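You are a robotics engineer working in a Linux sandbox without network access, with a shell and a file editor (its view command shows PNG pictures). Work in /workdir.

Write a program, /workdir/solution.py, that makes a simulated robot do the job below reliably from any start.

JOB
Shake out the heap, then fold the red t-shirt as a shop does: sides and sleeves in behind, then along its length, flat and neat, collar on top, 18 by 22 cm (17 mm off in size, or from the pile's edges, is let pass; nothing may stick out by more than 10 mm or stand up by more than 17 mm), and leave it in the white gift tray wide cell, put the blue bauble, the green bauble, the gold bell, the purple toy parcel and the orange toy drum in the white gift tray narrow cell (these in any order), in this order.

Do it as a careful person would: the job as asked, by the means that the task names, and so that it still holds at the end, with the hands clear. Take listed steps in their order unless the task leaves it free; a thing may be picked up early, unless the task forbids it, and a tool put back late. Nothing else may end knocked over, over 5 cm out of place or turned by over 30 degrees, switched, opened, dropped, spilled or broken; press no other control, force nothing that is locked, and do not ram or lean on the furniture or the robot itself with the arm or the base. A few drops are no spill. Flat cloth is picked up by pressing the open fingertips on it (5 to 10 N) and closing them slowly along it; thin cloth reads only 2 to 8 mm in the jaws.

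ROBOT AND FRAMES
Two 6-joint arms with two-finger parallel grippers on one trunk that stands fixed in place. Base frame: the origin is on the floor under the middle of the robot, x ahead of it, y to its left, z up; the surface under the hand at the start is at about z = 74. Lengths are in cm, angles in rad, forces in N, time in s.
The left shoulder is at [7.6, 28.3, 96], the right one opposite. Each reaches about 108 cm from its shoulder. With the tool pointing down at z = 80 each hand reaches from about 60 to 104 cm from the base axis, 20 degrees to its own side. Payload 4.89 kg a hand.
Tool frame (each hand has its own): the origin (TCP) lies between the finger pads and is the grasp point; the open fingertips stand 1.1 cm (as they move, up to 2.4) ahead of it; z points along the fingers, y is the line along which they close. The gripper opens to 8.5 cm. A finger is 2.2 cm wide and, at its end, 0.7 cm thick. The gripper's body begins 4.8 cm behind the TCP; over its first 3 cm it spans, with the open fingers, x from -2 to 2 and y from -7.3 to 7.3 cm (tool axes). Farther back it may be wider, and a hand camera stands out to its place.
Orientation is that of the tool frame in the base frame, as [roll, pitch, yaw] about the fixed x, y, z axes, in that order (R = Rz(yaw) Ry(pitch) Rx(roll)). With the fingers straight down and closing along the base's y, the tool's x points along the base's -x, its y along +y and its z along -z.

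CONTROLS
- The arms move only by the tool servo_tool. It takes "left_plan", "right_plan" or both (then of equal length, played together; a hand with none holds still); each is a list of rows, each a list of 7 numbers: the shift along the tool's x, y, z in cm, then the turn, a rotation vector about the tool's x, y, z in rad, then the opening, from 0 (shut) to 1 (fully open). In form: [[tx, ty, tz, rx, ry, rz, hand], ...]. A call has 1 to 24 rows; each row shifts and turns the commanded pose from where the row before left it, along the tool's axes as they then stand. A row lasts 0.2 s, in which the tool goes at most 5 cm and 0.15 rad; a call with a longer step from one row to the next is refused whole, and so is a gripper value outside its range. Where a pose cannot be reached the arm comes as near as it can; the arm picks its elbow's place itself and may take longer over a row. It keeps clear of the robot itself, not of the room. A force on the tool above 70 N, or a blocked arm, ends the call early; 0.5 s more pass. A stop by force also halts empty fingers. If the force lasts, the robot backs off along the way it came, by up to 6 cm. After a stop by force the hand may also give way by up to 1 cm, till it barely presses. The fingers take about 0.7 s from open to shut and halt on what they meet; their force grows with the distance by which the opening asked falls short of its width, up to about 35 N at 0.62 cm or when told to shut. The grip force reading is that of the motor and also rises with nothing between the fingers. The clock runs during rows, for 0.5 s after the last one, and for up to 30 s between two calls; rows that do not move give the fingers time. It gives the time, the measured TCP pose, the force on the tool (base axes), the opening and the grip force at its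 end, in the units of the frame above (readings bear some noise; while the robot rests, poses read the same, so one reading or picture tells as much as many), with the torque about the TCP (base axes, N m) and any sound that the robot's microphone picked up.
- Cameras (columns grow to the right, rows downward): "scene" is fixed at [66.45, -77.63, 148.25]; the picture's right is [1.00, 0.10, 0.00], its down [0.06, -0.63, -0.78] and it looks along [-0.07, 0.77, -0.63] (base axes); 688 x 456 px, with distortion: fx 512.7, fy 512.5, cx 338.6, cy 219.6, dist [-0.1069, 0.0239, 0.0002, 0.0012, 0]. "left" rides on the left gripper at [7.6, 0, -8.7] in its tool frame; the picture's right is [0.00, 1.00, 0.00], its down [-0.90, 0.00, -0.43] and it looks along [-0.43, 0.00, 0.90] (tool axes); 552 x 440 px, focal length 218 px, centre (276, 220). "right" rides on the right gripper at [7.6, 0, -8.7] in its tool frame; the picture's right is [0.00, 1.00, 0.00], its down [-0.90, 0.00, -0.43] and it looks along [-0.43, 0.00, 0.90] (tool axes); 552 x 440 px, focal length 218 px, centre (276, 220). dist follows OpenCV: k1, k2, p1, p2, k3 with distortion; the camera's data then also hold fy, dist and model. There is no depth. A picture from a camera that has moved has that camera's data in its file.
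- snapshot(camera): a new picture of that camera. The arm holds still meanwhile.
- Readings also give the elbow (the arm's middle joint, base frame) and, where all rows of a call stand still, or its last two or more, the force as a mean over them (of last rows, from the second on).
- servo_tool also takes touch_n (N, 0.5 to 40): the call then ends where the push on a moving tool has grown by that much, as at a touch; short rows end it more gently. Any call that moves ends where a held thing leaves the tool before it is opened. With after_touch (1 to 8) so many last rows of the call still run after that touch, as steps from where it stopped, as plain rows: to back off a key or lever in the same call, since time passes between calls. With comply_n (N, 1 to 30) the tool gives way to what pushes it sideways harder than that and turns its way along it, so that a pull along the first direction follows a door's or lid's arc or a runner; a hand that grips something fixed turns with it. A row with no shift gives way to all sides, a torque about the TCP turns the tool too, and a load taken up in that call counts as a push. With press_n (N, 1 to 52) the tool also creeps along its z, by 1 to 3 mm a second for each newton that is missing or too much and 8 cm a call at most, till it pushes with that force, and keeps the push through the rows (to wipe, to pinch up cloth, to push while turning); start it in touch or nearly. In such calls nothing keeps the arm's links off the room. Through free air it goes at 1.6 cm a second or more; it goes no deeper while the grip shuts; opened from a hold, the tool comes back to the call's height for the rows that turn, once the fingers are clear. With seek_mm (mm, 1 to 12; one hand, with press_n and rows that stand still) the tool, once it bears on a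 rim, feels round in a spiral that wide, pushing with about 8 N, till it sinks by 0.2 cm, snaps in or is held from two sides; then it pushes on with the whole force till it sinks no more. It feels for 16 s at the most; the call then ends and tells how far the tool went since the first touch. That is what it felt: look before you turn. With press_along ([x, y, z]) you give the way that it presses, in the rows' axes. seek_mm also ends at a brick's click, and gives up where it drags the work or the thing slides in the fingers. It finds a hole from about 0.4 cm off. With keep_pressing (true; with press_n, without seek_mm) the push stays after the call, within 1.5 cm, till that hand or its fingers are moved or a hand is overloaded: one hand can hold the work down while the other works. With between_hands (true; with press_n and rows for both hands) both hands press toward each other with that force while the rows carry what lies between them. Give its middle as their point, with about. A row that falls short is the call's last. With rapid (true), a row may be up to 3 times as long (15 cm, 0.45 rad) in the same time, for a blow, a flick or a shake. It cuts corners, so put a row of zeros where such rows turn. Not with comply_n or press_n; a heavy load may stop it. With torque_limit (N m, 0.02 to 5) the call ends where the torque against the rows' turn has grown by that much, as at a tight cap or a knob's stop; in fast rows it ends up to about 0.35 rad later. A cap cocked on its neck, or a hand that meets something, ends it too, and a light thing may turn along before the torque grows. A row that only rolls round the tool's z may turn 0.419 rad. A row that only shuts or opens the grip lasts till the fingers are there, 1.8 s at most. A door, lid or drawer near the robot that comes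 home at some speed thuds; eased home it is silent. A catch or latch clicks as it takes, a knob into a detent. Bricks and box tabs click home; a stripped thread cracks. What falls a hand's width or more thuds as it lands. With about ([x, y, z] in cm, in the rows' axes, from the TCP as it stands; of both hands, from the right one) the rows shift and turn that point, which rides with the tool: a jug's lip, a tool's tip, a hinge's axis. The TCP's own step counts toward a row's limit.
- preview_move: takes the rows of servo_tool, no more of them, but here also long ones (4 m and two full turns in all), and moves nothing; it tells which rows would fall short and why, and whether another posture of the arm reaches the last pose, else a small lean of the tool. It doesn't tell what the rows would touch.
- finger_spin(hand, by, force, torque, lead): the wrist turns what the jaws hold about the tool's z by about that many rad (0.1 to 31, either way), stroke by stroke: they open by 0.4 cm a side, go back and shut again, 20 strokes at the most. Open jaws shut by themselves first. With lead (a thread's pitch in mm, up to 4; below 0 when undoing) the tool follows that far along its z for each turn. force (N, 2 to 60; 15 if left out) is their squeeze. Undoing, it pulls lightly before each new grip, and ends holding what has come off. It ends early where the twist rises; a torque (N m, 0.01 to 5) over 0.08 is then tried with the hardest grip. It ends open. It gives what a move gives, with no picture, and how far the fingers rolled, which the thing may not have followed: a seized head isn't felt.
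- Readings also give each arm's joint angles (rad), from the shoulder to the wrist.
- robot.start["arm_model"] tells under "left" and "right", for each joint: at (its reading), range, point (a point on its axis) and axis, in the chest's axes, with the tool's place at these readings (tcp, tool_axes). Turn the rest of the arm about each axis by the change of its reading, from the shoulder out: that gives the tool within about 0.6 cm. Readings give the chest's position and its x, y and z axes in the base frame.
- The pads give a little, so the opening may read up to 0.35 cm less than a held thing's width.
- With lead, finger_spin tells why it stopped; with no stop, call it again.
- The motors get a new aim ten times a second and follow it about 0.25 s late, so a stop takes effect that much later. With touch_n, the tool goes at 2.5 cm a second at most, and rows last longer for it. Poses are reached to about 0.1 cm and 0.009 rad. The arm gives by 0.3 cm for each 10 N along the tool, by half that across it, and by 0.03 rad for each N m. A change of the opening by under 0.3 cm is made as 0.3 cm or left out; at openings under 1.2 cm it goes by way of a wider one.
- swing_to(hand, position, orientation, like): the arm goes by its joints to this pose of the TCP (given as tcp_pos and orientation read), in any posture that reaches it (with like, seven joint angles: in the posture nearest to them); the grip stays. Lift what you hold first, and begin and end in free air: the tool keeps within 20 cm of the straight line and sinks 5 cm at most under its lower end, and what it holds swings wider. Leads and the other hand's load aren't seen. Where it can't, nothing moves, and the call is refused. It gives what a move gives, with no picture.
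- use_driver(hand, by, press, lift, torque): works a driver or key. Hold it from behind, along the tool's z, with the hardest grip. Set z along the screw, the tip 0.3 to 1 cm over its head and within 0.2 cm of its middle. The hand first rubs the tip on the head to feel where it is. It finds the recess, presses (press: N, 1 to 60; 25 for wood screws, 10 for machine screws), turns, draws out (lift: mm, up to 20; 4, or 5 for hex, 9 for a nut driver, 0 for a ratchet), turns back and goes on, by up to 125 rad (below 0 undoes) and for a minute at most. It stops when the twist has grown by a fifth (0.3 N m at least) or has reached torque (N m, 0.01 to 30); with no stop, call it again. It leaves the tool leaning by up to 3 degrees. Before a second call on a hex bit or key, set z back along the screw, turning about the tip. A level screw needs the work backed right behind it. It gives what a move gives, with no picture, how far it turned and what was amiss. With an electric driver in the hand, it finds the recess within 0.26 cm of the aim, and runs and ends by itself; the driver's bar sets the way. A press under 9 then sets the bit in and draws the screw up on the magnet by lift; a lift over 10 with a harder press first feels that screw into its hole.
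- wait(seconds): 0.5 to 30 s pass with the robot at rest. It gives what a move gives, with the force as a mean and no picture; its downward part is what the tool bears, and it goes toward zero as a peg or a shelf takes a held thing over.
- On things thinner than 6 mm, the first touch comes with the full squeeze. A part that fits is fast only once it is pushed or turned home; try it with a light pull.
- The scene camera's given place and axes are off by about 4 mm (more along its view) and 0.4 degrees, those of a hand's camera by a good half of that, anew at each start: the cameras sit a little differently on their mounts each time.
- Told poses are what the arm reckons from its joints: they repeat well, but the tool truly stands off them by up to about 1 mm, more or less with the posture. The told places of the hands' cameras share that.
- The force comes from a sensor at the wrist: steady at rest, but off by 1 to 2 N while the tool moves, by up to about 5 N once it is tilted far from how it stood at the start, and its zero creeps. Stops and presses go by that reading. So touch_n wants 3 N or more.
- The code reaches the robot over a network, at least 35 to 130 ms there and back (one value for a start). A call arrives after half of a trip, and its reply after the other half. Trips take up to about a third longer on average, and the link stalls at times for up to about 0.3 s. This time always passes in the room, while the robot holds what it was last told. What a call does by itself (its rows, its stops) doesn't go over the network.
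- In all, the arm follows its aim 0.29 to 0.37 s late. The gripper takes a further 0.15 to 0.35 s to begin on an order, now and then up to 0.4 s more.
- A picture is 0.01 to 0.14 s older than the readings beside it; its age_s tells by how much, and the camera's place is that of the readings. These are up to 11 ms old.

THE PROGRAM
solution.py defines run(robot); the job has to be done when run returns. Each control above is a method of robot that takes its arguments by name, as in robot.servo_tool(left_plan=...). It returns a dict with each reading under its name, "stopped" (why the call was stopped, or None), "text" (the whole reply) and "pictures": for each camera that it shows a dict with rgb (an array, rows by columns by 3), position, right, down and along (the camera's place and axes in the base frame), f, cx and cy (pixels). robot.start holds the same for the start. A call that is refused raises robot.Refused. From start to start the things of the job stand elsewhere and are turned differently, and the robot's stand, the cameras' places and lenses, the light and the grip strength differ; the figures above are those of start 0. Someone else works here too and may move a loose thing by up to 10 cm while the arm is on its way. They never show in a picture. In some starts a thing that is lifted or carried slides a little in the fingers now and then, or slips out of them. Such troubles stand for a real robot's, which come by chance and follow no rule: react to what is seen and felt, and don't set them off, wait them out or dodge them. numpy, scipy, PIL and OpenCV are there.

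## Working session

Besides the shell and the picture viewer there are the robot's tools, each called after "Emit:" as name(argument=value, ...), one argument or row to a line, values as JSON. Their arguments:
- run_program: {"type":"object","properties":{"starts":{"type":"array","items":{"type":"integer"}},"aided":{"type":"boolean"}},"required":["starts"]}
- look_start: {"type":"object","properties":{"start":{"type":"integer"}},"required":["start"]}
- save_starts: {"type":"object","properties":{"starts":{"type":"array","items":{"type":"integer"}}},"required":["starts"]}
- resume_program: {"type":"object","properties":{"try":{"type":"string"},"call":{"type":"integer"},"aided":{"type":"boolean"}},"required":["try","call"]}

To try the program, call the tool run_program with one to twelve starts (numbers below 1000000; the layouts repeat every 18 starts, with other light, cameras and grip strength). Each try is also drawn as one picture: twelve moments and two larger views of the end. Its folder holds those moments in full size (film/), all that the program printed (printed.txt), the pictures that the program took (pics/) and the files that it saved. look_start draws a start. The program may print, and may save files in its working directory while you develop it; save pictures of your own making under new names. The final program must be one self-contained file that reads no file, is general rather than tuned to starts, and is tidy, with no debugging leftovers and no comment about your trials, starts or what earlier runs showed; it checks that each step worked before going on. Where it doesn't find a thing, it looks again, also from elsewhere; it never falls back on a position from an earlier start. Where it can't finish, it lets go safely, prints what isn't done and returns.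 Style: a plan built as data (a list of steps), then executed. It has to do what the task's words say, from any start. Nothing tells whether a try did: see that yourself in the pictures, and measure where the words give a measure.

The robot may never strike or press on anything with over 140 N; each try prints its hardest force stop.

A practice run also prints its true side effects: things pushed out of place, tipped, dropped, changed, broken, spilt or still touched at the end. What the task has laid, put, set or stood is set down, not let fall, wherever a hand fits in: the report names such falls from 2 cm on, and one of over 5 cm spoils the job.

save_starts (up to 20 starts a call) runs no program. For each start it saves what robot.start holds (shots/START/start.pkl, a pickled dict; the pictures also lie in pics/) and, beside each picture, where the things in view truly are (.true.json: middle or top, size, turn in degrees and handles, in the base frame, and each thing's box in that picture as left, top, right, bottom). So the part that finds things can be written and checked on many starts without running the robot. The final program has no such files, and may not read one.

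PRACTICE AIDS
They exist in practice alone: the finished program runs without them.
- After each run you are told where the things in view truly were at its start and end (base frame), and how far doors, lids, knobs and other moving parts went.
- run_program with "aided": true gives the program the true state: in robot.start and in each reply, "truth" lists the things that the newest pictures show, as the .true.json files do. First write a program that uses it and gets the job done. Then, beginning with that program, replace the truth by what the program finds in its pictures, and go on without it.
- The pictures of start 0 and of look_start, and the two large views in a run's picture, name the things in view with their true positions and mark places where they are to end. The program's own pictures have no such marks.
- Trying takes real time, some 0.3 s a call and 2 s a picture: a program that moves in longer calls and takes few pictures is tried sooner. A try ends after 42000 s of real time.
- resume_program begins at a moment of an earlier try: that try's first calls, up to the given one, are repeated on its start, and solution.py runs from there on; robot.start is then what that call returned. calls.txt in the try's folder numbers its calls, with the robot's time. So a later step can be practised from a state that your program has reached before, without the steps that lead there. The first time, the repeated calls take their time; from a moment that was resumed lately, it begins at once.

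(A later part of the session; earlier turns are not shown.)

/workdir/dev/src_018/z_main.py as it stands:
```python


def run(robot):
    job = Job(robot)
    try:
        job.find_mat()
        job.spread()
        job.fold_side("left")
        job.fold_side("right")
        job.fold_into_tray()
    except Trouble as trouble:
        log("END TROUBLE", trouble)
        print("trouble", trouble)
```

```bash
cd /workdir; cat src/c_cloth.py
```

```text
# ------------------------------------------------------------------ the workplace

class Workplace(Arms):
    """The arms at the table: knows where the mat and the tray are, and how to get a view."""

    def __init__(self, robot):
        super().__init__(robot)
        self.mat = self.tray = None

    def raised(self, hand):
        """The hand's pose, lifted clear of the things on the table."""
        return within_reach(hand, self.spot(hand), max(self.height(hand), 9.0), self.axes(hand))

    def go(self, poses):
        """Takes empty hands to these poses, opening them on the way."""
        ways = {h: [self.raised(h), (*pose, JAW)] for h, pose in poses.items()
                if np.linalg.norm(self.tcp(h) - pose[0]) > 0.5 or not np.allclose(self.axes(h), pose[1], atol=0.03)}
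        if ways:
            self.move(ways)

    def rest_pose(self, hand):
        if hand == "left":
            return (*(self.mat.centre + (6, 47)), 104), fingers_down(0, -0.3)
        return (*(self.mat.centre + (-2, -6)), 106), fingers_down()

    def parked(self):
        """A pose of the left hand that leaves the tray to the right one."""
        return (58, self.tray.centre[1] + 42, 112), fingers_down()

    def view_from(self, hand, tcp, axes):
        """Takes a picture from this pose, with the other hand at rest unless it holds something."""
        self.go({h: (tcp, axes) if h == hand else self.rest_pose(h) for h in HANDS if h not in self.holding})
        return self.picture(hand)

    def find_mat(self):
        """Looks over the right half of the table, and again from over the mat if it was not all in view."""
        spots = [np.array(spot, float) for spot in ((62, -30), (55, -10), (55, -50), (55, 10))]
        for _ in range(6):
            spot = spots.pop(0)
            self.go({"right": ((*spot, 122), fingers_down(0, -0.2)),
                     "left": ((58, spot[1] + 50, 112), fingers_down(0, -0.2))})
            try:
                self.mat = Mat(Chart(self.picture("right"), spot, (45, 60), height=0))
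            except Trouble:
                spots.append(spot)
                continue
            log("mat", self.mat.near, self.mat.far, self.mat.right, self.mat.left, self.mat.whole)  #D
            if self.mat.whole or np.linalg.norm(self.mat.centre + (6, 0) - spot) < 4:
                return
            spots.insert(0, self.mat.centre + (6, 0))
        raise Trouble("the green mat was not found")

    def find_tray(self):
        """Looks for the tray to the left of the mat; returns the picture that shows it."""
        tcp, axes = self.rest_pose("left")
        for shift in ((0, 0, 0), (0, 0, 12), (10, 10, 8), (-6, 14, 8), (4, -10, 8)):
            picture = self.view_from("left", np.add(tcp, shift), axes)
            try:
                self.tray = Tray(picture, np.add(tcp, shift)[:2] - (5, 0))
                log("tray", self.tray.pose, self.tray.score, self.tray.shown)  #D
                return picture
            except Trouble:
                continue
        raise Trouble("the gift tray was not found")

    def see_shirt(self):
        """The shirt as it lies on the mat."""
        middle = np.array([self.mat.near + 24, self.mat.centre[1]])
        for shift in ((7, 0), (10, 12), (4, -12)):
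            picture = self.view_from("right", (*(middle + shift), 117), fingers_down(0, -0.22))
            self.truth()  #D
            try:
                return Shirt(Chart(picture, middle, (34, 42)), self.mat)
            except Trouble:
                continue
        raise Trouble("the shirt is not on the mat")

    def see_pile(self):
        """The shirt as it lies in the tray."""
        picture = self.find_tray()
        self.truth()  #D
        return Shirt(Chart(picture, self.tray.wide, (24, 24), height=1.8), self.tray)


# ------------------------------------------------------------------ the shirt

# Where to pinch, the line along which the fingers close, the way to shift if they close empty,
# the turn about the vertical after lifting, and the (spot, height) path that must be in reach afterwards.
Grip = namedtuple("Grip", "spot closing inward twist path", defaults=(0.0, ()))

STRIP_WIDTH = 17.5          # the side folds give a little when the strip is lifted
TOP_SHARE = 0.465           # the strip is picked up this far down from the collar
# A side fold as (inward from the fold line, height): up until the flap hangs, then out so that it trails.
SHOULDER_PATH = [(3, 5), (8, 11), (14.5, 17.5), (16.5, 17.5), (16.5, 14), (13, 11.5), (10, 9), (5.5, 5.2), (2.5, 3)]
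HEM_PATH = [(2, 4), (6, 8), (11, 12.5), (13, 13), (13, 11), (11, 8.5), (10, 6.5), (5.5, 5.2), (2.5, 3)]
# The last fold as (from the cell's middle toward the fold, height): both halves touch down, then trail.
TRAY_PATH = [(-9, 22.5), (-12, 22.2), (-11.5, 20.5), (-8, 17.8), (0, 11.5), (7, 5.5), (8.6, 2.0)]


class Folder:
    """The steps that concern the shirt. Each checks its result and raises Trouble if that is not right."""

    def __init__(self, work):
        self.work = work
        self.grasp = {}             # the hands at work on the cloth, and the orientation each tries to keep
        self.drape = None           # the shirt as it was last laid down
        self.lay = None             # its edges, once it lies flat

    # ---- handling cloth

    @staticmethod
    def stance(hand, grip, pitch):
        """The hand's orientation for the pinch and for carrying, with its camera turned from the other hand."""
        usual = (-0.4 if hand == "left" else 0.4) - grip.twist / 2
        yaw, lean = square_on(hand, grip.spot, usual + (bearing(grip.closing) - usual) % np.pi - np.pi / 2, pitch)
        return fingers_down(yaw, lean), fingers_down(yaw + grip.twist, pitch)

    def choose(self, options, pitch):
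        """The first of the options (hand -> Grip) that the arms can reach, and their stances for it."""
        for grips in options:
            stances = {h: self.stance(h, grip, pitch) for h, grip in grips.items()}
            ways = {h: [self.work.raised(h)] + [(tcp_over(grips[h].spot, height, axes), axes) for height in (8, 0.3)]
                    for h, (axes, _) in stances.items()}
            onward = self.along({h: grip.path for h, grip in grips.items()}, {h: stances[h][1] for h in grips})
            if self.work.reaches({h: ways[h] + onward[h] for h in grips}):
                return grips, stances
        raise Trouble("the cloth is out of reach")

    def pinch(self, options, width=2.5, force=6.0, pitch=0.0):
        """Presses the open fingertips on the cloth and closes them; returns the option that was taken."""
        work = self.work
        grips, stances = self.choose(options, pitch)
        self.grasp.update({h: stances[h][1] for h in grips})
        for attempt in range(3):
            poses = {h: (grip.spot + 0.8 * attempt * grip.inward, stances[h][0])
                     for h, grip in grips.items() if h not in work.holding}
            work.move({h: [work.raised(h), (tcp_over(spot, 13 if len(grips) == 1 else 8, axes), axes, width), (tcp_over(spot, 5.2, axes),)]
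                       for h, (spot, axes) in poses.items()})
            work.move({h: [(tcp_over(spot, -1.2, axes),)] for h, (spot, axes) in poses.items()}, step=0.5, touch_n=4)
            work.set_jaws({h: 0 for h in poses}, press_n=force + attempt)
            work.say("pinch")  #D
            work.holding |= {h for h in poses if work.opening(h) > EMPTY}
            if work.holding >= set(grips):
                return grips
        raise Trouble("the fingers closed without cloth")

    @staticmethod
    def along(paths, grasp):
        """Poses for paths of (spot, height). The hands lean where their reach needs it,
        and apart where one works behind the other, so that the arms pass each other."""
        ways = {h: [] for h in paths}
        for points in zip(*paths.values()):
            hinge = unit(np.subtract(points[0][0], points[-1][0]))
            for h, (spot, height) in zip(paths, points):
                splay = 0.6 * hinge[0] ** 2 * min(1, height / 9) * (-1 if h == "left" else 1)
                ways[h].append(within_reach(h, spot, height, turn([splay, 0, 0]) @ grasp[h], hinge))
        return ways

    def carry(self, paths, step=4.3):
        """Takes the fingertips along paths of (spot, height)."""
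        work = self.work
        points = {h: np.array([[*spot, height] for spot, height in [(work.spot(h), work.height(h)), *path]])
                  for h, path in paths.items()}
        counts = np.ceil(np.max([np.linalg.norm(np.diff(p, axis=0), axis=1) for p in points.values()], 0) / step + 1e-6)
        shares = np.concatenate([leg + np.arange(1, n + 1) / n for leg, n in enumerate(counts)])
        points = {h: np.array([np.interp(shares, np.arange(len(p)), c) for c in p.T]).T for h, p in points.items()}
        work.move(self.along({h: [(row[:2], row[2]) for row in p] for h, p in points.items()}, self.grasp), step=4.9)

    def carry_level(self, path, span, step=4.3):
        """Carries with `span` from the right hand to the left; the path is that of their middle."""
        self.carry({h: [(spot + side * span / 2, height) for spot, height in path] for h, side in zip(HANDS, (1, -1))}, step)

    def span(self):
        return self.work.spot("left") - self.work.spot("right")

    def shake(self, stroke=7.0):
        work = self.work
        work.send({h: [[*(work.axes(h).T @ (0, 0, way * stroke)), 0, 0, 0, 0] for way in (-1, 1) * 3] + [[0] * 7]
                   for h in work.holding}, rapid=True)

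    def tighten(self, most):
        """Moves the hands apart until the cloth between them is taut."""
        work = self.work
        work.move({h: [(work.tcp(h) + (0, side * most / 2, 0),)] for h, side in zip(HANDS, (1, -1))}, step=0.5, touch_n=3.5)
        work.say("taut")  #D

    def release(self, width=2.4):
        if self.grasp:
            self.work.set_jaws({h: width for h in self.grasp})
        self.grasp = {}

    def let_go(self):
        """Lowers onto the mat whatever cloth is still held, and opens the hands."""
        work = self.work
        for _ in range(2):
            if not (work.holding and self.grasp):
                break
            middle, goal = np.mean([work.spot(h) for h in self.grasp], 0), work.mat.centre + (0, 8)
            path = [(goal, 3)] if work.mat.covers(middle, 5.0) else [(middle, 48), (goal, 48), (goal, 3)]
            try:
                self.carry({h: [(spot + work.spot(h) - middle, height) for spot, height in path] for h in self.grasp})
                break
            except Trouble:
                continue
        self.release(3.0)

    # ---- shaking out and spreading

    def shake_out(self):
        """Hangs the shirt from one tip and shakes it, takes the end that hung lowest too, and lays it down."""
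        work, mat = self.work, self.work.mat
        try:
            shirt, lift = work.see_shirt(), 14
        except Trouble:
            shirt, lift = work.see_pile(), 56
            work.go({"left": work.parked()})
        tips = shirt.tips()
        if self.drape:
            tips.sort(key=lambda tip: -tip[1] @ self.drape.trail)
        self.drape = None
        self.pinch(({"right": grip} for grip in self.tip_grips(shirt, tips)), width=3.0)
        lane = mat.near + 18
        self.carry({"right": [(work.spot("right"), lift), ((lane, mat.centre[1] + 8), max(lift, 45)), ((lane, mat.left - 8), 58)]})
        self.shake()
        work.truth()  #D
        self.carry({"right": [((lane, mat.left - 9), 52), ((lane, mat.right + 3), 9)]})
        picture = work.view_from("left", (lane, mat.left - 5, 104), fingers_down(-np.pi / 2, 0.2))
        shirt = Shirt(Chart(picture, (lane, mat.left - 16), (24, 24)), mat)
        tip = shirt.points[np.argmax(np.linalg.norm(shirt.points - work.spot("right"), axis=1))]
        way = unit(tip - shirt.points[np.linalg.norm(shirt.points - tip, axis=1) < 5].mean(0))
        log("end", tip, way)  #D
        self.pinch(({"left": grip} for grip in self.tip_grips(shirt, [(tip, way), (tip, LEFT)])), width=3.0)
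        self.lay_out(-1, hang=31)

    @staticmethod
    def tip_grips(shirt, tips):
        for tip, way in tips:
            try:
                yield Grip(shirt.purchase(tip, way, normal(way), 2.4), normal(way), -way)
            except Trouble:
                continue

    def take_corners(self, kind):
        """Pinches both hem corners or both sleeve tips; returns the side of the hands on which the shirt lies."""
        shirt, options = self.drape.shirt, []
        corners = sorted(self.drape.corners(kind), key=lambda corner: corner[0] @ (0.5, -1))
        for pair in (corners, corners[::-1]):
            along = unit(pair[0][0] - pair[1][0])
            twist = bearing(along[::-1])
            if abs(twist) < 2.2:
                options.append({})
                for hand, (near, way) in zip(HANDS, pair):
                    closing = normal(along if kind == "hem" else way)
                    options[-1][hand] = Grip(shirt.purchase(near, way, closing, 2.5), closing, -way, twist)
        self.pinch(options)
        return np.sign((self.work.spot("left") - shirt.centre) @ normal(self.span()))

    def lay_out(self, trail, hang):
        """Stretches the shirt between both hands, shakes it, and draws it over the mat so that it trails flat."""
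        work, mat = self.work, self.work.mat
        apart = min(np.linalg.norm(self.span()), 48) - 1.5
        middle = np.array([mat.near + (12 if trail < 0 else 26), mat.centre[1]])
        self.carry({h: [(work.spot(h) + 0.08 * (middle - work.spot(h)), 12), (middle + side * apart / 2 * LEFT, 44)]
                    for h, side in zip(HANDS, (1, -1))})
        self.shake()
        self.tighten(54 - apart)
        apart, depth = np.linalg.norm(self.span()) - 0.8, hang + 4
        spare = np.clip((mat.far - mat.near - depth) / 2, -2.5, 3)
        low = np.clip(56 - depth / 2, mat.near + spare, max(mat.near + spare, mat.far - depth - 1))
        end = low + 2 if trail > 0 else low + depth - 3
        start = np.clip(end + trail * (hang + 2), mat.near + 0.5, mat.far - 1.5)
        lane = min(mat.centre[1] + 3, mat.left - 5 - apart / 2)
        self.carry_level([(np.array([x, lane]), height) for x, height in (
            (start, hang + 7), (start, hang + 3), (start - trail, hang + 0.5), (start - 4.5 * trail, hang - 2.3),
            (end + 3 * trail, 3.8), (end, 1.6))], apart * LEFT)
        work.say("laid")  #D
        self.release(2.6)
        self.drape = drape = Drape(work.see_shirt(), np.array([end - 1.5 * trail, lane]), trail * AHEAD)
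        log("drape t=%.0f apart" % work.reading["clock"], apart, "trail", trail, "match", drape.match, drape.fit, "flat", drape.flat, "print", drape.shirt.print_area, [k for k in CORNERS if drape.corners(k)])  #D
        DEBUG(drape)  #D

    def lies_ready(self):
        """Whether the shirt lies flat, straight and face up."""
        drape = self.drape
        if not (drape.flat and drape.match > 0.87 and drape.shirt.star is not None):
            return False
        self.lay = lay = Lay(drape.shirt, drape.place(np.array([0, LENGTH])) - drape.place(np.zeros(2))).straightened()
        log("lay len", lay.length, "collar err", lay.collar_error, "widths", lay.width(0.55), lay.width(0.9), "down", lay.down, "neck off", lay.neck - (lay.side(1, 0.6) + lay.side(-1, 0.6)) / 2, "star v", lay.star - lay.collar)  #D
        return (abs(lay.down[0]) > 0.97 and lay.length > LENGTH - 1.0 and lay.collar_error < 0.45
                and min(lay.width(0.55), lay.width(0.9)) > BODY_WIDTH - 2.8)

    def spread(self):
        """Takes the shirt by better corners and lays it down again until it lies flat and face up."""
        turned = False
        for _ in range(7):
            drape = self.drape
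            if self.lies_ready():
                return
            face_down = not turned and drape.shirt.print_area < 1.5 and not drape.covered(PRINT_FOOT)
            kinds = [kind for kind in (("sleeves", "hem") if face_down else ("hem", "sleeves")) if drape.corners(kind)]
            if drape.match < 0.84 or not kinds:
                raise Trouble("no pair of corners lies free")
            turned = face_down and len(kinds) == 2
            log("round", kinds[0], "turn" * turned)  #D
            side = self.take_corners(kinds[0])
            self.drape = None
            self.lay_out(-side if turned else side, hang=40 if kinds[0] == "hem" else 31)
        raise Trouble("the shirt will not lie flat")

    # ---- folding

    @staticmethod
    def fold_options(ends, out, drag):
        """Ways to share a side fold between the hands; `drag` draws the shirt outward as well."""
        for before in sorted({max(0.0, drag - 4), drag}):
            grips = []
            for spot, path, inward in sorted(ends, key=lambda end: end[0][0]):
                path = [(0, 2.0), *path, (0, 1.6), (before - drag, 1.0)]
                grips.append(Grip(spot, out, inward, path=[(spot + (before - d) * out, height) for d, height in path]))
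            yield dict(zip(HANDS, grips))
            yield dict(zip(HANDS, grips[::-1]))

    def fold_side(self, name):
        """Lifts the shirt along one fold line and lays it back so that the side and sleeve trail under it."""
        work, lay, first = self.work, self.lay, name == "left"
        self.drape = None
        side = np.sign(normal(lay.down)[1]) * (1 if first else -1)
        if first:
            shoulder, hem = np.array([lay.neck, (lay.side(1, 1) + lay.side(-1, 1)) / 2]) + side * STRIP_WIDTH / 2
        else:
            shoulder, hem = (lay.side(-side, share) + side * STRIP_WIDTH for share in (0, 1))
        ends = [(lay.place(shoulder, lay.top(shoulder) + 2.0), SHOULDER_PATH, lay.down),
                (lay.place(hem, lay.bottom(hem) - 2.2), HEM_PATH, -lay.down)]
        drag = max(5.0, min(-16.0, work.mat.left - 8) - ends[0][0][1]) if first else 0.0
        grips = self.pinch(self.fold_options(ends, side * normal(lay.down), drag), width=3.0)
        self.carry({h: [(spot + work.spot(h) - grip.spot, height) for spot, height in grip.path]
                    for h, grip in grips.items()}, step=3.5)
        self.release()
        self.lay = lay = Lay(work.see_shirt(), lay.down)
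        edge, widths = lay.edge(side, 0.09, 0.96), [lay.width(share) for share in (0.1, 0.3, 0.5, 0.7, 0.9)]
        crooked = np.ptp(edge - np.polyval(np.polyfit(range(len(edge)), edge, 1), range(len(edge))))
        off_centre = abs(side * (lay.side(side, 0.3) - lay.neck) - STRIP_WIDTH / 2)
        log("fold t=%.0f" % work.reading["clock"], name, "edge range", np.ptp(edge), crooked, "widths", *widths, "neck to edge", side * (lay.side(side, 0.3) - lay.neck), "len", lay.length, lay.collar_error, "star v", lay.star - lay.collar)  #D
        DEBUG(lay)  #D
        if crooked > 1.5 or off_centre > 1.4 or abs(lay.length - LENGTH - 1) > 2.2:
            raise Untidy("the fold is not straight")
        if not first and np.abs(np.subtract(widths, STRIP_WIDTH)).max() > 1.2:
            raise Untidy(f"the strip is {min(widths):.1f} to {max(widths):.1f} cm wide")

    def fold_into_tray(self):
        """Picks the strip up at half its length and draws it into the wide cell, the hem half underneath."""
        work, lay = self.work, self.lay
        work.find_tray()
        way, side = np.sign(lay.down[0]), np.sign(normal(lay.down)[1])
        twist = bearing(work.tray.along) - bearing(way * lay.down)
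        self.pinch([{h: Grip(lay.place(lay.side(s, 0.5) - s * 4.3, lay.collar + TOP_SHARE * lay.length), lay.down, np.zeros(2), twist)
                     for h, s in zip(HANDS, (side, -side))}], width=7.0, force=8.0, pitch=0.4)
        apart, middle = np.linalg.norm(self.span()) + 0.2, work.spot("right") + self.span() / 2
        self.carry_level([(middle, 14), (middle, 31), (work.tray.wide - 9 * way * work.tray.along, 31)], apart * normal(work.tray.along))
        try:
            moved = Tray(work.picture("left"), work.tray.centre)
            log("tray again", moved.pose, moved.score, moved.shown)  #D
            if np.linalg.norm(moved.wide - work.tray.wide) > 1.2:
                work.tray = moved
        except Trouble:
            print("The cloth hides the tray; going by the look just before.")
        onward, across = way * work.tray.along, normal(work.tray.along)
        self.carry_level([(work.tray.wide + x * onward, height) for x, height in [(-9, 28), *TRAY_PATH]], apart * across, step=3.0)
        work.say("laid")  #D
        self.release()
        self.pat([work.tray.wide + 9.5 * onward + y * across for y in (-6.5, 0, 6.5)])
        self.check_pile()

    def pat(self, spots):
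        """Presses the fold down where it stood up between the fingers."""
        work, axes = self.work, fingers_down()
        work.move({h: [(work.tcp(h) + (0, 0, 8),)] for h in HANDS})
        work.go({"right": work.rest_pose("right")})
        for spot in spots:
            work.move({"left": [(tcp_over(work.spot("left"), 7, work.axes("left")),), (tcp_over(spot, 7, axes), axes, 2.0),
                                (tcp_over(spot, 5, axes),)]})
            work.move({"left": [(tcp_over(spot, 0.3, axes),)]}, step=0.5, touch_n=6)
        work.move({"left": [(tcp_over(work.spot("left"), 9, axes),)]})

    def check_pile(self):
        """Measures the folded shirt in the tray."""
        shirt = self.work.see_pile()
        if shirt.star is None or self.work.tray.holds(1, shirt.points, -0.3).mean() < 0.99:
            raise Trouble("the shirt does not lie face up in the wide cell")
        box = cv2.boxPoints(cv2.minAreaRect(shirt.points.astype(np.float32)))
        lay = Lay(shirt, max(box[1] - box[0], box[2] - box[1], key=np.linalg.norm))
        length, widths = lay.last - lay.first, [lay.width(share) for share in (0.15, 0.3, 0.5, 0.7, 0.85)]
        width = np.ptp(shirt.points @ normal(lay.down))
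        log("pile t=%.0f len" % self.work.reading["clock"], length, "width", width, "widths", *widths, "star u", lay.neck, "axis", lay.down)  #D
        DEBUG(lay)  #D
        if abs(length - 22) > 1.5 or width > 19.6 or min(widths) < 16.0 or abs(lay.neck) > 1.5:
            raise Untidy(f"the pile measures {min(widths):.1f} to {width:.1f} by {length:.1f} cm")
```

```bash
cd /workdir; cat src/d_trinkets.py src/z_main.py src/dbg.py src/p_full.py src/p_trink.py; ls runs | tail -20
```

```text
# ------------------------------------------------------------------ the trinkets

# Places of the hand, from the tray's middle: over the narrow cell first, then along the card, then farther off.
LOOKOUTS = [(4, -10), (-6, 5), (-6, 17), (-18, -8), (-18, 10), (-6, -26), (12, 6), (18, -24)]
LIFT = 5.0                  # clears the tray's rim and the other trinkets
SQUEEZE = 0.14              # the opening asked lies this far under a trinket's width: the parcel is only card


class Packer:
    """The steps that concern the trinkets; the right hand does them all."""

    def __init__(self, work):
        self.work = work
        self.spots = {}             # where the trinkets lay at the last look round
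        self.origin = None          # the TCP at which the one in the hand was picked up

    @staticmethod
    def over(spot, height, axes):
        """The TCP that has the fingertips at `height` and the middle of the pads over `spot`."""
        return np.array([*(spot - 0.9 * axes[:2, 2]), tcp_over(spot, height, axes)[2]])

    def pitch_for(self, stations):
        """The least pitch with which the hand gets to all stations (spot, height, yaw)."""
        for pitch in (0, 0.15, 0.3, 0.45, -0.25):
            poses = [(spot, height, fingers_down(yaw, pitch)) for spot, height, yaw in stations]
            if self.work.reaches({"right": [(self.over(*pose), pose[2]) for pose in poses]}):
                return pitch
        raise Trouble("it is out of reach")

    def view(self, spot, height):
        axes = fingers_down(np.pi / 2, self.pitch_for([(spot, height, np.pi / 2)]))
        self.work.go({"right": (self.over(spot, height, axes), axes)})
        return self.work.picture("right")

    def look_round(self, wanted):
        """Finds the tray and the trinkets afresh, looking from further places until all `wanted` are seen."""
        work, self.spots = self.work, {}
        work.go({"left": work.parked()})
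        for shift in ((-2, -12), (-2, -2), (8, -16), (-10, -20)):
            with suppress(Trouble):
                work.tray = Tray(self.view(work.tray.centre + shift, 32), work.tray.centre)
                break
        else:
            raise Trouble("the gift tray is not in view")
        for shift in LOOKOUTS:
            with suppress(Trouble):
                picture = self.view(work.tray.centre + shift, 16)
                for name in set(TRINKETS) - set(self.spots):
                    with suppress(Trouble):
                        self.spots[name] = Sighting(picture, name, work.tray.centre + shift, (28, 19)).spot
            log("look t=%.0f" % work.reading["clock"], shift, "tray", work.tray.pose, work.tray.score, {n.split()[0]: np.round(s, 1).tolist() for n, s in sorted(self.spots.items())})  #D
            if set(wanted) <= set(self.spots):
                return
        raise Trouble("not in view: " + ", ".join(set(wanted) - set(self.spots)))

    def packed(self, name):
        return name in self.spots and self.work.tray.holds(0, self.spots[name], 0.3)

    def sight(self, name):
        """From two close views: the trinket's spot, the height of what it stands on, and its turn."""
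        aside = Sighting(self.view(self.spots[name] + (12, 2.6), 10.5), name, self.spots[name], (9, 9))
        above = Sighting(self.view(aside.spot + (0, -1), 10.5), name, aside.spot, (9, 9))
        spot, ground = above.crossed(aside)
        if self.work.tray.holds(1, spot, 2.0) and ground > 1.4:     # on the shirt
            return spot, ground, above.yaw
        return above.spot, Tray.FLOOR, above.yaw

    def clearance(self, name, places):
        """How far places are from the other trinkets and the tray's walls."""
        tray = self.work.tray
        gaps = [np.linalg.norm(places[:, None] - tray.placed(tray.LINES, tray.pose), axis=-1).min(1)]
        gaps += [np.linalg.norm(places - spot, axis=1) - 1.8 for other, spot in self.spots.items() if other != name]
        return np.min(gaps, 0)

    def closing_line(self, name, spot, yaw):
        """The bearing along which to close: with room for the fingers, and square to the parcel's faces."""
        along = bearing(self.work.tray.along)
        if "parcel" in name:
            angles = along + (yaw - along + np.pi / 4) % (np.pi / 2) - np.pi / 4 + np.array([0, -np.pi / 2])
        else:
            angles = along + np.arange(-2.0, 1.1, 0.2)
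        reach = TRINKETS[name].width / 2 + 1.5
        room = [self.clearance(name, spot + reach * np.array([heading(a), -heading(a)])).min() for a in angles]
        return angles[np.argmax(np.minimum(room, 1.2) - 0.4 * abs(angles - along))]

    def free_slot(self, name):
        """The trinket's own place in the narrow cell, or the roomiest one if that is taken."""
        tray, slots = self.work.tray, np.linspace(-9.7, 9.7, 49)
        places = tray.narrow + slots[:, None] * tray.along
        gaps = [np.linalg.norm(places - spot, axis=1) for other, spot in self.spots.items() if other != name]
        return places[np.argmax(np.min([*gaps, np.full(49, 4.7)], 0) - 0.1 * abs(slots - TRINKETS[name].slot))]

    def lower(self, by):
        """Lowers the hand until it or what it holds touches something; tells whether it did."""
        return self.work.move({"right": [(self.work.tcp("right") - (0, 0, by),)]}, step=0.4, touch_n=3.5)

    def gripping(self):
        return self.work.reading["right_grip_force"] > 3

    def pick(self, name, spot, ground, axes):
        """Sets the open fingers round the trinket and closes them no harder than need be."""
        work, width = self.work, TRINKETS[name].width
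        work.move({"right": [(self.over(spot, ground + 7, axes), axes, width + 1.7), (self.over(spot, ground + 4.6, axes),)]})
        if self.lower(4.0 if ground > 1 else 4.45):
            work.say("touched")  #D
            if work.height("right") > ground + 1.3:
                work.move({"right": [(self.over(spot, ground + 7, axes),)]})
                raise Trouble("the fingers met something beside it")
            work.move({"right": [(work.tcp("right") + (0, 0, 0.35),)]})
        self.origin = work.tcp("right")
        for less in (0, 0.32, 0.64):
            work.set_jaws({"right": width - SQUEEZE - less})
            work.say("gripped")  #D
            if self.gripping():
                return
        raise Trouble("the fingers did not close on it")

    def set_down(self, tcp, axes):
        """Carries the trinket low to over `tcp` and lowers it till it touches; returns by how much it stayed high."""
        work = self.work
        z = self.origin[2] + LIFT
        work.move({"right": [((*work.tcp("right")[:2], z),), ((*tcp[:2], z), axes)]}, step=3.0)
        work.say("carried")  #D
        if not self.gripping():
            raise Trouble("it slipped out of the fingers")
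        self.lower(z - tcp[2] + 0.6)
        work.say("set")  #D
        return work.tcp("right")[2] - tcp[2]

    def open_and_rise(self):
        work, self.origin = self.work, None
        work.set_jaws({"right": work.opening("right") + 0.9})
        work.move({"right": [(work.tcp("right") + (0, 0, 3),)]}, step=1.5)
        work.move({"right": [((*work.tcp("right")[:2], TABLE + 13),)]})

    def pack(self, name):
        """Sets one trinket down in the narrow cell and sees that it is there."""
        work = self.work
        if name not in self.spots:
            self.look_round([name])
        if not self.packed(name):
            spot, ground, turned = self.sight(name)
            slot = self.free_slot(name)
            yaws = np.array([self.closing_line(name, spot, turned), bearing(work.tray.along)]) + np.pi / 2
            pitch = self.pitch_for([(spot, 8, yaws[0]), (spot, 0, yaws[0]), (slot, 6, yaws[1]), (slot, 0, yaws[1])])
            log("pick", name, spot, ground, "yaw %.0f" % np.degrees(turned), "closing", yaws[0], "pitch", pitch, "slot", slot)  #D
            self.pick(name, spot, ground, fingers_down(yaws[0], pitch))
            axes = fingers_down(yaws[1], pitch)
            if self.set_down(self.over(slot, work.height("right") - ground + Tray.FLOOR, axes), axes) > 1.6:
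                raise Trouble("it met something above the cell's floor")
            self.open_and_rise()
            self.look_round([name])
        if not self.packed(name):
            raise Trouble("it does not lie in the narrow cell")

    def check_all(self):
        self.look_round(TRINKETS)
        astray = [name for name in TRINKETS if not self.packed(name)]
        if astray:
            raise Trouble("not in the narrow cell: " + ", ".join(astray))

    def let_go(self):
        """Takes a trinket that is still held back to where it was picked up."""
        self.spots = {}
        if self.origin is not None:
            if self.gripping():
                with suppress(Trouble):
                    self.set_down(self.origin, self.work.axes("right"))
            self.open_and_rise()


# ------------------------------------------------------------------ the plan

# After a failure the plan goes on from the step named in `back_to`, until the step's tries are used up.
Step = namedtuple("Step", "name action arguments back_to tries")


def make_plan(work, folder, packer):
    first_trinket = "pack the " + next(iter(TRINKETS))
    return [
        Step("find the mat", work.find_mat, (), "find the mat", 2),
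        Step("shake out the heap", folder.shake_out, (), "shake out the heap", 7),
        Step("spread the shirt", folder.spread, (), "shake out the heap", 7),
        Step("fold the left side in", folder.fold_side, ("left",), "shake out the heap", 3),
        Step("fold the right side in", folder.fold_side, ("right",), "shake out the heap", 3),
        Step("fold it into the wide cell", folder.fold_into_tray, (), "shake out the heap", 4),
        *(Step("pack the " + name, packer.pack, (name,), "pack the " + name, 6) for name in TRINKETS),
        Step("check the narrow cell", packer.check_all, (), first_trinket, 3),
    ]


def run(robot):
    work = Workplace(robot)
    folder, packer = Folder(work), Packer(work)
    plan = make_plan(work, folder, packer)
    plan = DEVPLAN(plan, work, folder, packer)  #D
    names, failures, index = [step.name for step in plan], Counter(), 0
    while index < len(plan):
        step = plan[index]
        try:
            step.action(*step.arguments)
            index += 1
        except Trouble as trouble:
            print(f"Could not {step.name}: {trouble}.")
            log("TROUBLE t=%.0f" % work.reading["clock"], step.name, trouble)  #D
            for worker in (packer, folder):
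                with suppress(Trouble):
                    worker.let_go()
            failures[step.name] += 1
            if work.reading["clock"] > DEV_CLOCK: failures[step.name] = 99  #D
            if failures[step.name] < step.tries:
                index = names.index(step.back_to)
            elif isinstance(trouble, Untidy):
                index += 1
            else:
                break
    with suppress(Trouble):
        work.move({h: [work.raised(h), within_reach(h, work.spot(h), 25, work.axes(h))] for h in HANDS})
    print("Not done: " + ", ".join(names[index:]) + "." if index < len(plan) else "The plan has run to its end.")
    log("END t=%.0f" % work.reading["clock"], names[index:])  #D

_N = [0]
def DEBUG(d):
    c = d.shirt.chart
    im = c.rgb[..., ::-1].astype(np.uint8).copy()
    cv2.drawContours(im, cv2.findContours(d.shirt.mask.astype(np.uint8), 0, 1)[0], -1, (255, 255, 0))
    if isinstance(d, Drape):
        P = np.array([d.place(a + (b - a) * t) for a, b in zip(OUTLINE, np.roll(OUTLINE, 1, 0)) for t in np.linspace(0, 1, 10)])
        for q in (P - c.corner) / c.cell:
            cv2.circle(im, (int(q[1]), int(q[0])), 1, (0, 255, 255), -1)
        cv2.putText(im, "%.2f" % d.match, (5, 60), 0, 0.8, (0, 255, 255), 2)
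    _N[0] += 1
    cv2.imwrite("dbg_%02d.png" % _N[0], im[30:-30, 40:-40])
DEV_CLOCK = 560
def DEVPLAN(plan, work, folder, packer):
    return plan
DEV_CLOCK = 330
def DEVPLAN(plan, work, folder, packer):
    return [plan[0], Step("tray", work.find_tray, (), "tray", 1), Step("previews", previews, (work, folder), "previews", 1)] + plan[6:]
def previews(work, folder):
    mat = work.mat
    work.see_shirt()
    for down in (-1, 1):
        spare = np.clip((mat.far - mat.near - 44) / 2, -2.5, 3)
        low = np.clip(34, mat.near + spare, max(mat.near + spare, mat.far - 45))
        xs, xh = (low + 40, low + 2.2) if down < 0 else (low + 4, low + 41.8)
        y = mat.centre[1] + 3 + 8.75
        drag = max(5.0, min(-16.0, mat.left - 8) - y)
        for name, line, out, dr in (("left", y, LEFT, drag), ("right", y + drag - 19.5, -LEFT, 0.0)):
            ends = [(np.array([xs, line]), SHOULDER_PATH, down * AHEAD), (np.array([xh, line]), HEM_PATH, -down * AHEAD)]
            res = []
            for option in folder.fold_options(ends, out, dr):
                try:
                    folder.choose([option], 0.0); res.append("ok")
                except Trouble:
                    res.append("--")
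            log("PRE down", down, name, "x", xs, xh, "y", line, "drag", dr, res)
018_start8
019_start12
020_start12
021_start12
022_start12
023_start5
024_start21
024_start23
024_start26
024_start28
024_start29
024_start31
024_start34
024_start35
025_start23
025_start26
025_start29
025_start30
025_start31
025_start34
```

```bash
cd /workdir; for s in 31 23; do echo "=== $s"; cut -c1-260 runs/025_start$s/log.txt; done
```

```text
=== 31
mat 41.8 79.2 -70.2 -13.8 False
mat 42.0 83.2 -70.11 -13.8 True
tray [66.33, 5.41, -0.0] 0.8100000023841858 0.8700000047683716
     TRUE [[65.2, -35.4, 74.1], [59.9, -35.9, 74.1], [55.3, -26.2, 74.1], [63.4, -42.7, 74.1]] neck [52.4, -34.4, 75.0] top 86.2 open 0.18
   PREVIEW left hand would fall short: row 7, 8, 9 (row 7: joint 3 at its end (1 is at the shoulder); short by 1.9 cm and 0.052 rad; another posture of the arm reaches the last pose)
PRE down -1 left x 80.6 42.8 y -30.2 drag 8.4 ['ok', '--', 'ok', 'ok']
   PREVIEW left hand would fall short: row 2, 3, 4, 5, 13, 14, 15 (row 2: joint 3 at its end (1 is at the shoulder); short by 9.0 cm and 0.209 rad; no clear posture reaches the last pose from here)
PRE down -1 right x 80.6 42.8 y -41.3 drag 0.0 ['ok', '--']
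   PREVIEW left hand would fall short: row 8, 9 (row 8: joint 3 at its end (1 is at the shoulder); short by 1.6 cm and 0.017 rad; another posture of the arm reaches the last pose)
PRE down 1 left x 44.6 82.4 y -30.2 drag 8.4 ['ok', '--', 'ok', 'ok']
   PREVIEW left hand would fall short: row 2, 3, 4, 5, 6, 13, 14, 15 (row 2: joint 3 at its end (1 is at the shoulder); short by 11.3 cm and 0.244 rad; no clear posture reaches the last pose from here)
PRE down 1 right x 44.6 82.4 y -41.3 drag 0.0 ['ok', '--']
look t=23 (4, -10) tray [66.13, 5.28, -0.01] 0.6600000262260437 {'green': [47.8, -2.8], 'orange': [92.7, -0.4]}
look t=25 (-6, 5) tray [66.13, 5.28, -0.01] 0.6600000262260437 {'blue': [47.7, 3.3], 'gold': [48.3, 9.0], 'green': [47.8, -2.8], 'orange': [92.7, -0.4], 'purple': [47.6, 15.0]}
     crossed [47.71, 15.09] [47.47, 15.38] rise 0.26 areas 0.96 0.87
pick purple toy parcel [47.71, 15.09] 0.4 yaw 5 closing 1.66 pitch 0 slot [75.73, -6.72]
   gripped t=35/29 l[58.2, 47.3, 112.1] F[0, 0, 0] o=8.53 g=0 r[47.7, 15.0, 77.0] F[0, 0, 0] o=3.00 g=4
   carried t=39/33 l[58.2, 47.3, 112.1] F[0, 0, 0] o=8.53 g=0 r[75.8, -6.6, 81.9] F[0, 0, 0] o=3.00 g=3
   set t=42/36 l[58.2, 47.3, 112.0] F[0, 0, 0] o=8.53 g=0 r[75.7, -6.6, 76.9] F[0, 0, 0] o=2.95 g=4
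look t=50 (4, -10) tray [66.03, 5.28, -0.0] 0.699999988079071 {'green': [47.8, -2.8], 'orange': [92.7, -1.0], 'purple': [76.0, -6.1]}
   PREVIEW right hand would fall short: row 1 (row 1: joint 3 at its end (1 is at the shoulder); short by 17.8 cm and 0.0 rad; no clear posture reaches the last pose from here)
   PREVIEW right hand would fall short: row 1 (row 1: joint 3 at its end (1 is at the shoulder); short by 16.8 cm and 0.07 rad; no clear posture reaches the last pose from here)
   PREVIEW right hand would fall short: row 1 (row 1: joint 3 at its end (1 is at the shoulder); short by 15.7 cm and 0.122 rad; no clear posture reaches the last pose from here)
   PREVIEW right hand would fall short: row 1 (row 1: joint 3 at its end (1 is at the shoulder); short by 14.5 cm and 0.192 rad; no clear posture reaches the last pose from here)
   PREVIEW right hand would fall short: row 1 (row 1: joint 3 at its end (1 is at the shoulder); short by 19.4 cm and 0.14 rad; no clear posture reaches the last pose from here)
TROUBLE t=50 pack the orange toy drum it is out of reach
look t=56 (4, -10) tray [66.13, 5.28, -0.0] 0.6800000071525574 {'green': [47.7, -2.8], 'orange': [92.7, -0.6], 'purple': [76.0, -6.2]}
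   PREVIEW right hand would fall short: row 1 (row 1: joint 3 at its end (1 is at the shoulder); short by 18.0 cm and 0.0 rad; no clear posture reaches the last pose from here)
   PREVIEW right hand would fall short: row 1 (row 1: joint 3 at its end (1 is at the shoulder); short by 16.9 cm and 0.07 rad; no clear posture reaches the last pose from here)
   PREVIEW right hand would fall short: row 1 (row 1: joint 3 at its end (1 is at the shoulder); short by 15.9 cm and 0.122 rad; no clear posture reaches the last pose from here)
   PREVIEW right hand would fall short: row 1 (row 1: joint 3 at its end (1 is at the shoulder); short by 14.7 cm and 0.192 rad; no clear posture reaches the last pose from here)
   PREVIEW right hand would fall short: row 1 (row 1: joint 3 at its end (1 is at the shoulder); short by 19.6 cm and 0.14 rad; no clear posture reaches the last pose from here)
TROUBLE t=56 pack the orange toy drum it is out of reach
look t=62 (4, -10) tray [66.06, 5.29, -0.0] 0.6899999976158142 {'green': [47.8, -2.8], 'orange': [92.7, -0.9], 'purple': [75.9, -6.2]}
   PREVIEW right hand would fall short: row 1 (row 1: joint 3 at its end (1 is at the shoulder); short by 17.9 cm and 0.0 rad; no clear posture reaches the last pose from here)
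   PREVIEW right hand would fall short: row 1 (row 1: joint 3 at its end (1 is at the shoulder); short by 16.9 cm and 0.07 rad; no clear posture reaches the last pose from here)
   PREVIEW right hand would fall short: row 1 (row 1: joint 3 at its end (1 is at the shoulder); short by 15.8 cm and 0.122 rad; no clear posture reaches the last pose from here)
   PREVIEW right hand would fall short: row 1 (row 1: joint 3 at its end (1 is at the shoulder); short by 14.6 cm and 0.192 rad; no clear posture reaches the last pose from here)
   PREVIEW right hand would fall short: row 1 (row 1: joint 3 at its end (1 is at the shoulder); short by 19.5 cm and 0.14 rad; no clear posture reaches the last pose from here)
TROUBLE t=62 pack the orange toy drum it is out of reach
look t=68 (4, -10) tray [66.06, 5.27, -0.01] 0.6800000071525574 {'orange': [92.6, -1.0], 'purple': [75.9, -6.1]}
   PREVIEW right hand would fall short: row 1 (row 1: joint 3 at its end (1 is at the shoulder); short by 17.9 cm and 0.0 rad; no clear posture reaches the last pose from here)
   PREVIEW right hand would fall short: row 1 (row 1: joint 3 at its end (1 is at the shoulder); short by 16.8 cm and 0.07 rad; no clear posture reaches the last pose from here)
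   PREVIEW right hand would fall short: row 1 (row 1: joint 3 at its end (1 is at the shoulder); short by 15.7 cm and 0.122 rad; no clear posture reaches the last pose from here)
   PREVIEW right hand would fall short: row 1 (row 1: joint 3 at its end (1 is at the shoulder); short by 14.5 cm and 0.192 rad; no clear posture reaches the last pose from here)
   PREVIEW right hand would fall short: row 1 (row 1: joint 3 at its end (1 is at the shoulder); short by 19.4 cm and 0.14 rad; no clear posture reaches the last pose from here)
TROUBLE t=68 pack the orange toy drum it is out of reach
look t=73 (4, -10) tray [66.06, 5.22, -0.01] 0.699999988079071 {'green': [47.8, -2.8], 'orange': [92.7, -0.5], 'purple': [75.9, -6.1]}
   PREVIEW right hand would fall short: row 1 (row 1: joint 3 at its end (1 is at the shoulder); short by 18.0 cm and 0.0 rad; no clear posture reaches the last pose from here)
   PREVIEW right hand would fall short: row 1 (row 1: joint 3 at its end (1 is at the shoulder); short by 17.0 cm and 0.07 rad; no clear posture reaches the last pose from here)
   PREVIEW right hand would fall short: row 1 (row 1: joint 3 at its end (1 is at the shoulder); short by 16.0 cm and 0.122 rad; no clear posture reaches the last pose from here)
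   PREVIEW right hand would fall short: row 1 (row 1: joint 3 at its end (1 is at the shoulder); short by 14.7 cm and 0.192 rad; no clear posture reaches the last pose from here)
   PREVIEW right hand would fall short: row 1 (row 1: joint 3 at its end (1 is at the shoulder); short by 19.6 cm and 0.14 rad; no clear posture reaches the last pose from here)
TROUBLE t=73 pack the orange toy drum it is out of reach
look t=79 (4, -10) tray [66.11, 5.23, -0.0] 0.6899999976158142 {'green': [47.8, -2.8], 'orange': [92.7, -0.7], 'purple': [76.0, -6.1]}
   PREVIEW right hand would fall short: row 1 (row 1: joint 3 at its end (1 is at the shoulder); short by 18.0 cm and 0.0 rad; no clear posture reaches the last pose from here)
   PREVIEW right hand would fall short: row 1 (row 1: joint 3 at its end (1 is at the shoulder); short by 16.9 cm and 0.07 rad; no clear posture reaches the last pose from here)
   PREVIEW right hand would fall short: row 1 (row 1: joint 3 at its end (1 is at the shoulder); short by 15.8 cm and 0.122 rad; no clear posture reaches the last pose from here)
   PREVIEW right hand would fall short: row 1 (row 1: joint 3 at its end (1 is at the shoulder); short by 14.7 cm and 0.192 rad; no clear posture reaches the last pose from here)
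   PREVIEW right hand would fall short: row 1 (row 1: joint 3 at its end (1 is at the shoulder); short by 19.6 cm and 0.14 rad; no clear posture reaches the last pose from here)
TROUBLE t=79 pack the orange toy drum it is out of reach
END t=83 ['pack the orange toy drum', 'pack the gold bell', 'pack the blue bauble', 'pack the green bauble', 'check the narrow cell']
=== 23
mat 27.0 71.0 -55.8 1.4 True
tray [51.0, 20.6, -0.0] 0.7400000095367432 0.8899999856948853
     TRUE [[50.2, -20.4, 74.1], [44.9, -20.9, 74.1], [40.3, -11.2, 74.1], [48.4, -27.7, 74.1]] neck [37.4, -19.4, 75.0] top 86.2 open 0.18
PRE down -1 left x 67.0 29.2 y -15.45 drag 5.0 ['ok', 'ok', 'ok', 'ok']
PRE down -1 right x 67.0 29.2 y -29.95 drag 0.0 ['ok', 'ok']
PRE down 1 left x 31.0 68.8 y -15.45 drag 5.0 ['ok', 'ok', 'ok', 'ok']
PRE down 1 right x 31.0 68.8 y -29.95 drag 0.0 ['ok', 'ok']
look t=17 (4, -10) tray [51.29, 20.62, -0.0] 0.7799999713897705 {'blue': [30.8, 13.9], 'green': [31.4, 7.8]}
look t=19 (-6, 5) tray [51.29, 20.62, -0.0] 0.7799999713897705 {'blue': [30.8, 13.9], 'gold': [30.9, 19.7], 'green': [31.4, 7.8], 'orange': [29.0, 32.0], 'purple': [29.7, 25.9]}
     crossed [30.08, 25.78] [29.63, 25.93] rise 0.59 areas 1.16 1.14
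pick purple toy parcel [30.08, 25.78] 0.4 yaw 10 closing 1.75 pitch 0 slot [60.97, 8.68]
   gripped t=28/25 l[57.8, 62.6, 112.0] F[0, 0, 0] o=8.51 g=0 r[30.0, 25.8, 77.0] F[-1, 0, 0] o=3.00 g=4
   carried t=32/28 l[57.8, 62.6, 112.0] F[0, 0, 0] o=8.51 g=0 r[61.0, 8.7, 82.0] F[-1, 0, 0] o=3.00 g=4
   set t=36/32 l[57.8, 62.6, 112.0] F[0, 0, 0] o=8.51 g=0 r[61.0, 8.7, 76.9] F[0, 0, 0] o=2.97 g=5
look t=44 (4, -10) tray [51.19, 20.67, -0.0] 0.7599999904632568 {'blue': [30.9, 13.9], 'green': [31.4, 7.8], 'purple': [61.5, 8.8]}
look t=48 (4, -10) tray [51.09, 20.62, -0.0] 0.7599999904632568 {'blue': [30.9, 13.9], 'green': [31.4, 7.8], 'purple': [61.5, 8.8]}
look t=50 (-6, 5) tray [51.09, 20.62, -0.0] 0.7599999904632568 {'blue': [30.9, 13.9], 'gold': [31.0, 19.7], 'green': [31.4, 7.8], 'orange': [28.8, 20.7], 'purple': [61.5, 8.8]}
TROUBLE t=52 pack the orange toy drum no orange toy drum in view
look t=56 (4, -10) tray [51.19, 20.47, 0.0] 0.7200000286102295 {'blue': [30.9, 13.9], 'green': [31.4, 7.8], 'purple': [61.5, 8.8]}
look t=59 (-6, 5) tray [51.19, 20.47, 0.0] 0.7200000286102295 {'blue': [30.9, 13.9], 'gold': [30.9, 19.7], 'green': [31.4, 7.8], 'orange': [28.6, 20.7], 'purple': [61.5, 8.8]}
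TROUBLE t=60 pack the orange toy drum no orange toy drum in view
look t=64 (4, -10) tray [51.29, 20.52, -0.0] 0.7799999713897705 {'blue': [30.9, 13.9], 'green': [31.4, 7.8], 'purple': [61.5, 8.8]}
look t=67 (-6, 5) tray [51.29, 20.52, -0.0] 0.7799999713897705 {'blue': [30.9, 13.9], 'gold': [30.9, 19.7], 'green': [31.4, 7.8], 'orange': [29.0, 32.0], 'purple': [61.5, 8.8]}
     crossed [29.44, 32.0] [29.04, 31.77] rise 0.69 areas 1.1 1.16
pick orange toy drum [29.44, 32.0] 0.4 yaw 2 closing 1.57 pitch 0 slot [41.59, 8.6]
   gripped t=77/64 l[57.9, 62.6, 112.0] F[0, 0, 0] o=8.51 g=0 r[29.5, 32.0, 76.9] F[0, 0, 0] o=2.97 g=1
   gripped t=78/66 l[57.9, 62.6, 112.0] F[0, 0, 0] o=8.51 g=0 r[29.5, 32.0, 76.9] F[0, 0, 0] o=2.97 g=19
   carried t=81/69 l[57.9, 62.6, 112.0] F[0, 0, 0] o=8.51 g=0 r[41.5, 8.6, 81.8] F[0, 0, 0] o=2.97 g=18
   set t=84/72 l[57.9, 62.6, 112.0] F[0, 0, 0] o=8.51 g=0 r[41.5, 8.6, 76.9] F[0, 0, 1] o=2.97 g=19
look t=92 (4, -10) tray [51.19, 20.57, -0.0] 0.75 {'blue': [30.9, 13.9], 'green': [31.4, 7.8], 'orange': [41.4, 8.4], 'purple': [61.5, 8.8]}
look t=97 (4, -10) tray [51.15, 20.69, -0.0] 0.7799999713897705 {'blue': [30.8, 14.0], 'green': [31.3, 7.9], 'orange': [41.3, 8.4], 'purple': [61.5, 8.8]}
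look t=99 (-6, 5) tray [51.15, 20.69, -0.0] 0.7799999713897705 {'blue': [30.8, 14.0], 'gold': [31.0, 19.7], 'green': [31.3, 7.9], 'orange': [41.3, 8.4], 'purple': [61.5, 8.8]}
     crossed [30.64, 19.32] [30.92, 19.56] rise -0.55 areas 0.93 1.04
pick gold bell [30.64, 19.32] 0.4 yaw -2 closing 1.57 pitch 0 slot [51.09, 8.76]
   gripped t=108/90 l[57.8, 62.6, 112.0] F[0, 0, 0] o=8.51 g=0 r[30.7, 19.3, 77.0] F[0, 0, 0] o=3.04 g=0
   gripped t=110/92 l[57.8, 62.6, 112.0] F[0, 0, 0] o=8.51 g=0 r[30.7, 19.3, 77.0] F[0, 0, 0] o=2.97 g=21
   carried t=112/94 l[57.8, 62.6, 112.0] F[0, 0, 0] o=8.51 g=0 r[51.1, 8.7, 82.0] F[0, 0, 0] o=2.97 g=21
   set t=116/97 l[57.8, 62.6, 112.0] F[0, 0, 0] o=8.51 g=0 r[51.0, 8.8, 77.0] F[0, 0, 1] o=2.97 g=21
look t=124 (4, -10) tray [51.25, 20.64, -0.0] 0.7799999713897705 {'blue': [30.9, 13.9], 'gold': [51.5, 8.8], 'green': [31.4, 7.8], 'orange': [41.3, 8.4], 'purple': [61.5, 8.8]}
     crossed [31.12, 13.85] [30.84, 13.79] rise 0.42 areas 0.91 0.91
pick blue bauble [31.12, 13.85] 0.4 yaw -36 closing 1.57 pitch 0 slot [56.5, 8.71]
   gripped t=134/109 l[57.8, 62.6, 112.0] F[0, 0, 0] o=8.51 g=0 r[31.1, 13.9, 77.0] F[0, 0, 0] o=3.43 g=2
   gripped t=135/110 l[57.8, 62.6, 112.0] F[0, 0, 0] o=8.51 g=0 r[31.1, 13.9, 77.0] F[0, 0, 0] o=3.43 g=20
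   carried t=138/113 l[57.8, 62.6, 112.0] F[0, 0, 0] o=8.51 g=0 r[56.5, 8.7, 81.9] F[0, 1, 0] o=3.43 g=20
   set t=142/116 l[57.8, 62.6, 112.0] F[0, 0, 0] o=8.51 g=0 r[56.5, 8.7, 76.7] F[-1, 0, 1] o=3.43 g=15
look t=150 (4, -10) tray [51.15, 20.69, -0.0] 0.7900000214576721 {'blue': [56.8, 8.5], 'gold': [51.5, 8.8], 'green': [31.6, 7.8], 'orange': [41.4, 8.4], 'purple': [62.1, 8.9]}
     crossed [31.88, 7.88] [31.51, 7.84] rise 0.55 areas 0.79 0.79
pick green bauble [31.88, 7.88] 0.4 yaw -29 closing 1.57 pitch 0 slot [46.3, 8.76]
   gripped t=159/129 l[57.8, 62.6, 112.0] F[0, 0, 0] o=8.51 g=0 r[31.9, 7.9, 76.9] F[0, 0, 0] o=3.43 g=1
   gripped t=160/130 l[57.8, 62.6, 112.0] F[0, 0, 0] o=8.51 g=0 r[31.9, 7.9, 77.0] F[0, 0, 1] o=3.43 g=20
   carried t=162/132 l[57.8, 62.6, 112.0] F[0, 0, 0] o=8.51 g=0 r[46.3, 8.7, 81.9] F[-1, 0, 0] o=3.43 g=20
   set t=166/135 l[57.8, 62.6, 112.0] F[0, 0, 0] o=8.51 g=0 r[46.3, 8.8, 76.8] F[-1, 0, 1] o=3.43 g=20
look t=174 (4, -10) tray [51.25, 20.64, -0.0] 0.7300000190734863 {'blue': [56.7, 8.5], 'gold': [51.5, 8.8], 'green': [46.4, 8.6], 'orange': [41.0, 8.4], 'purple': [62.1, 8.9]}
look t=178 (4, -10) tray [51.15, 20.64, -0.0] 0.75 {'blue': [56.7, 8.5], 'gold': [51.5, 8.8], 'green': [46.4, 8.6], 'orange': [41.1, 8.4], 'purple': [62.0, 8.8]}
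END t=180 []
```

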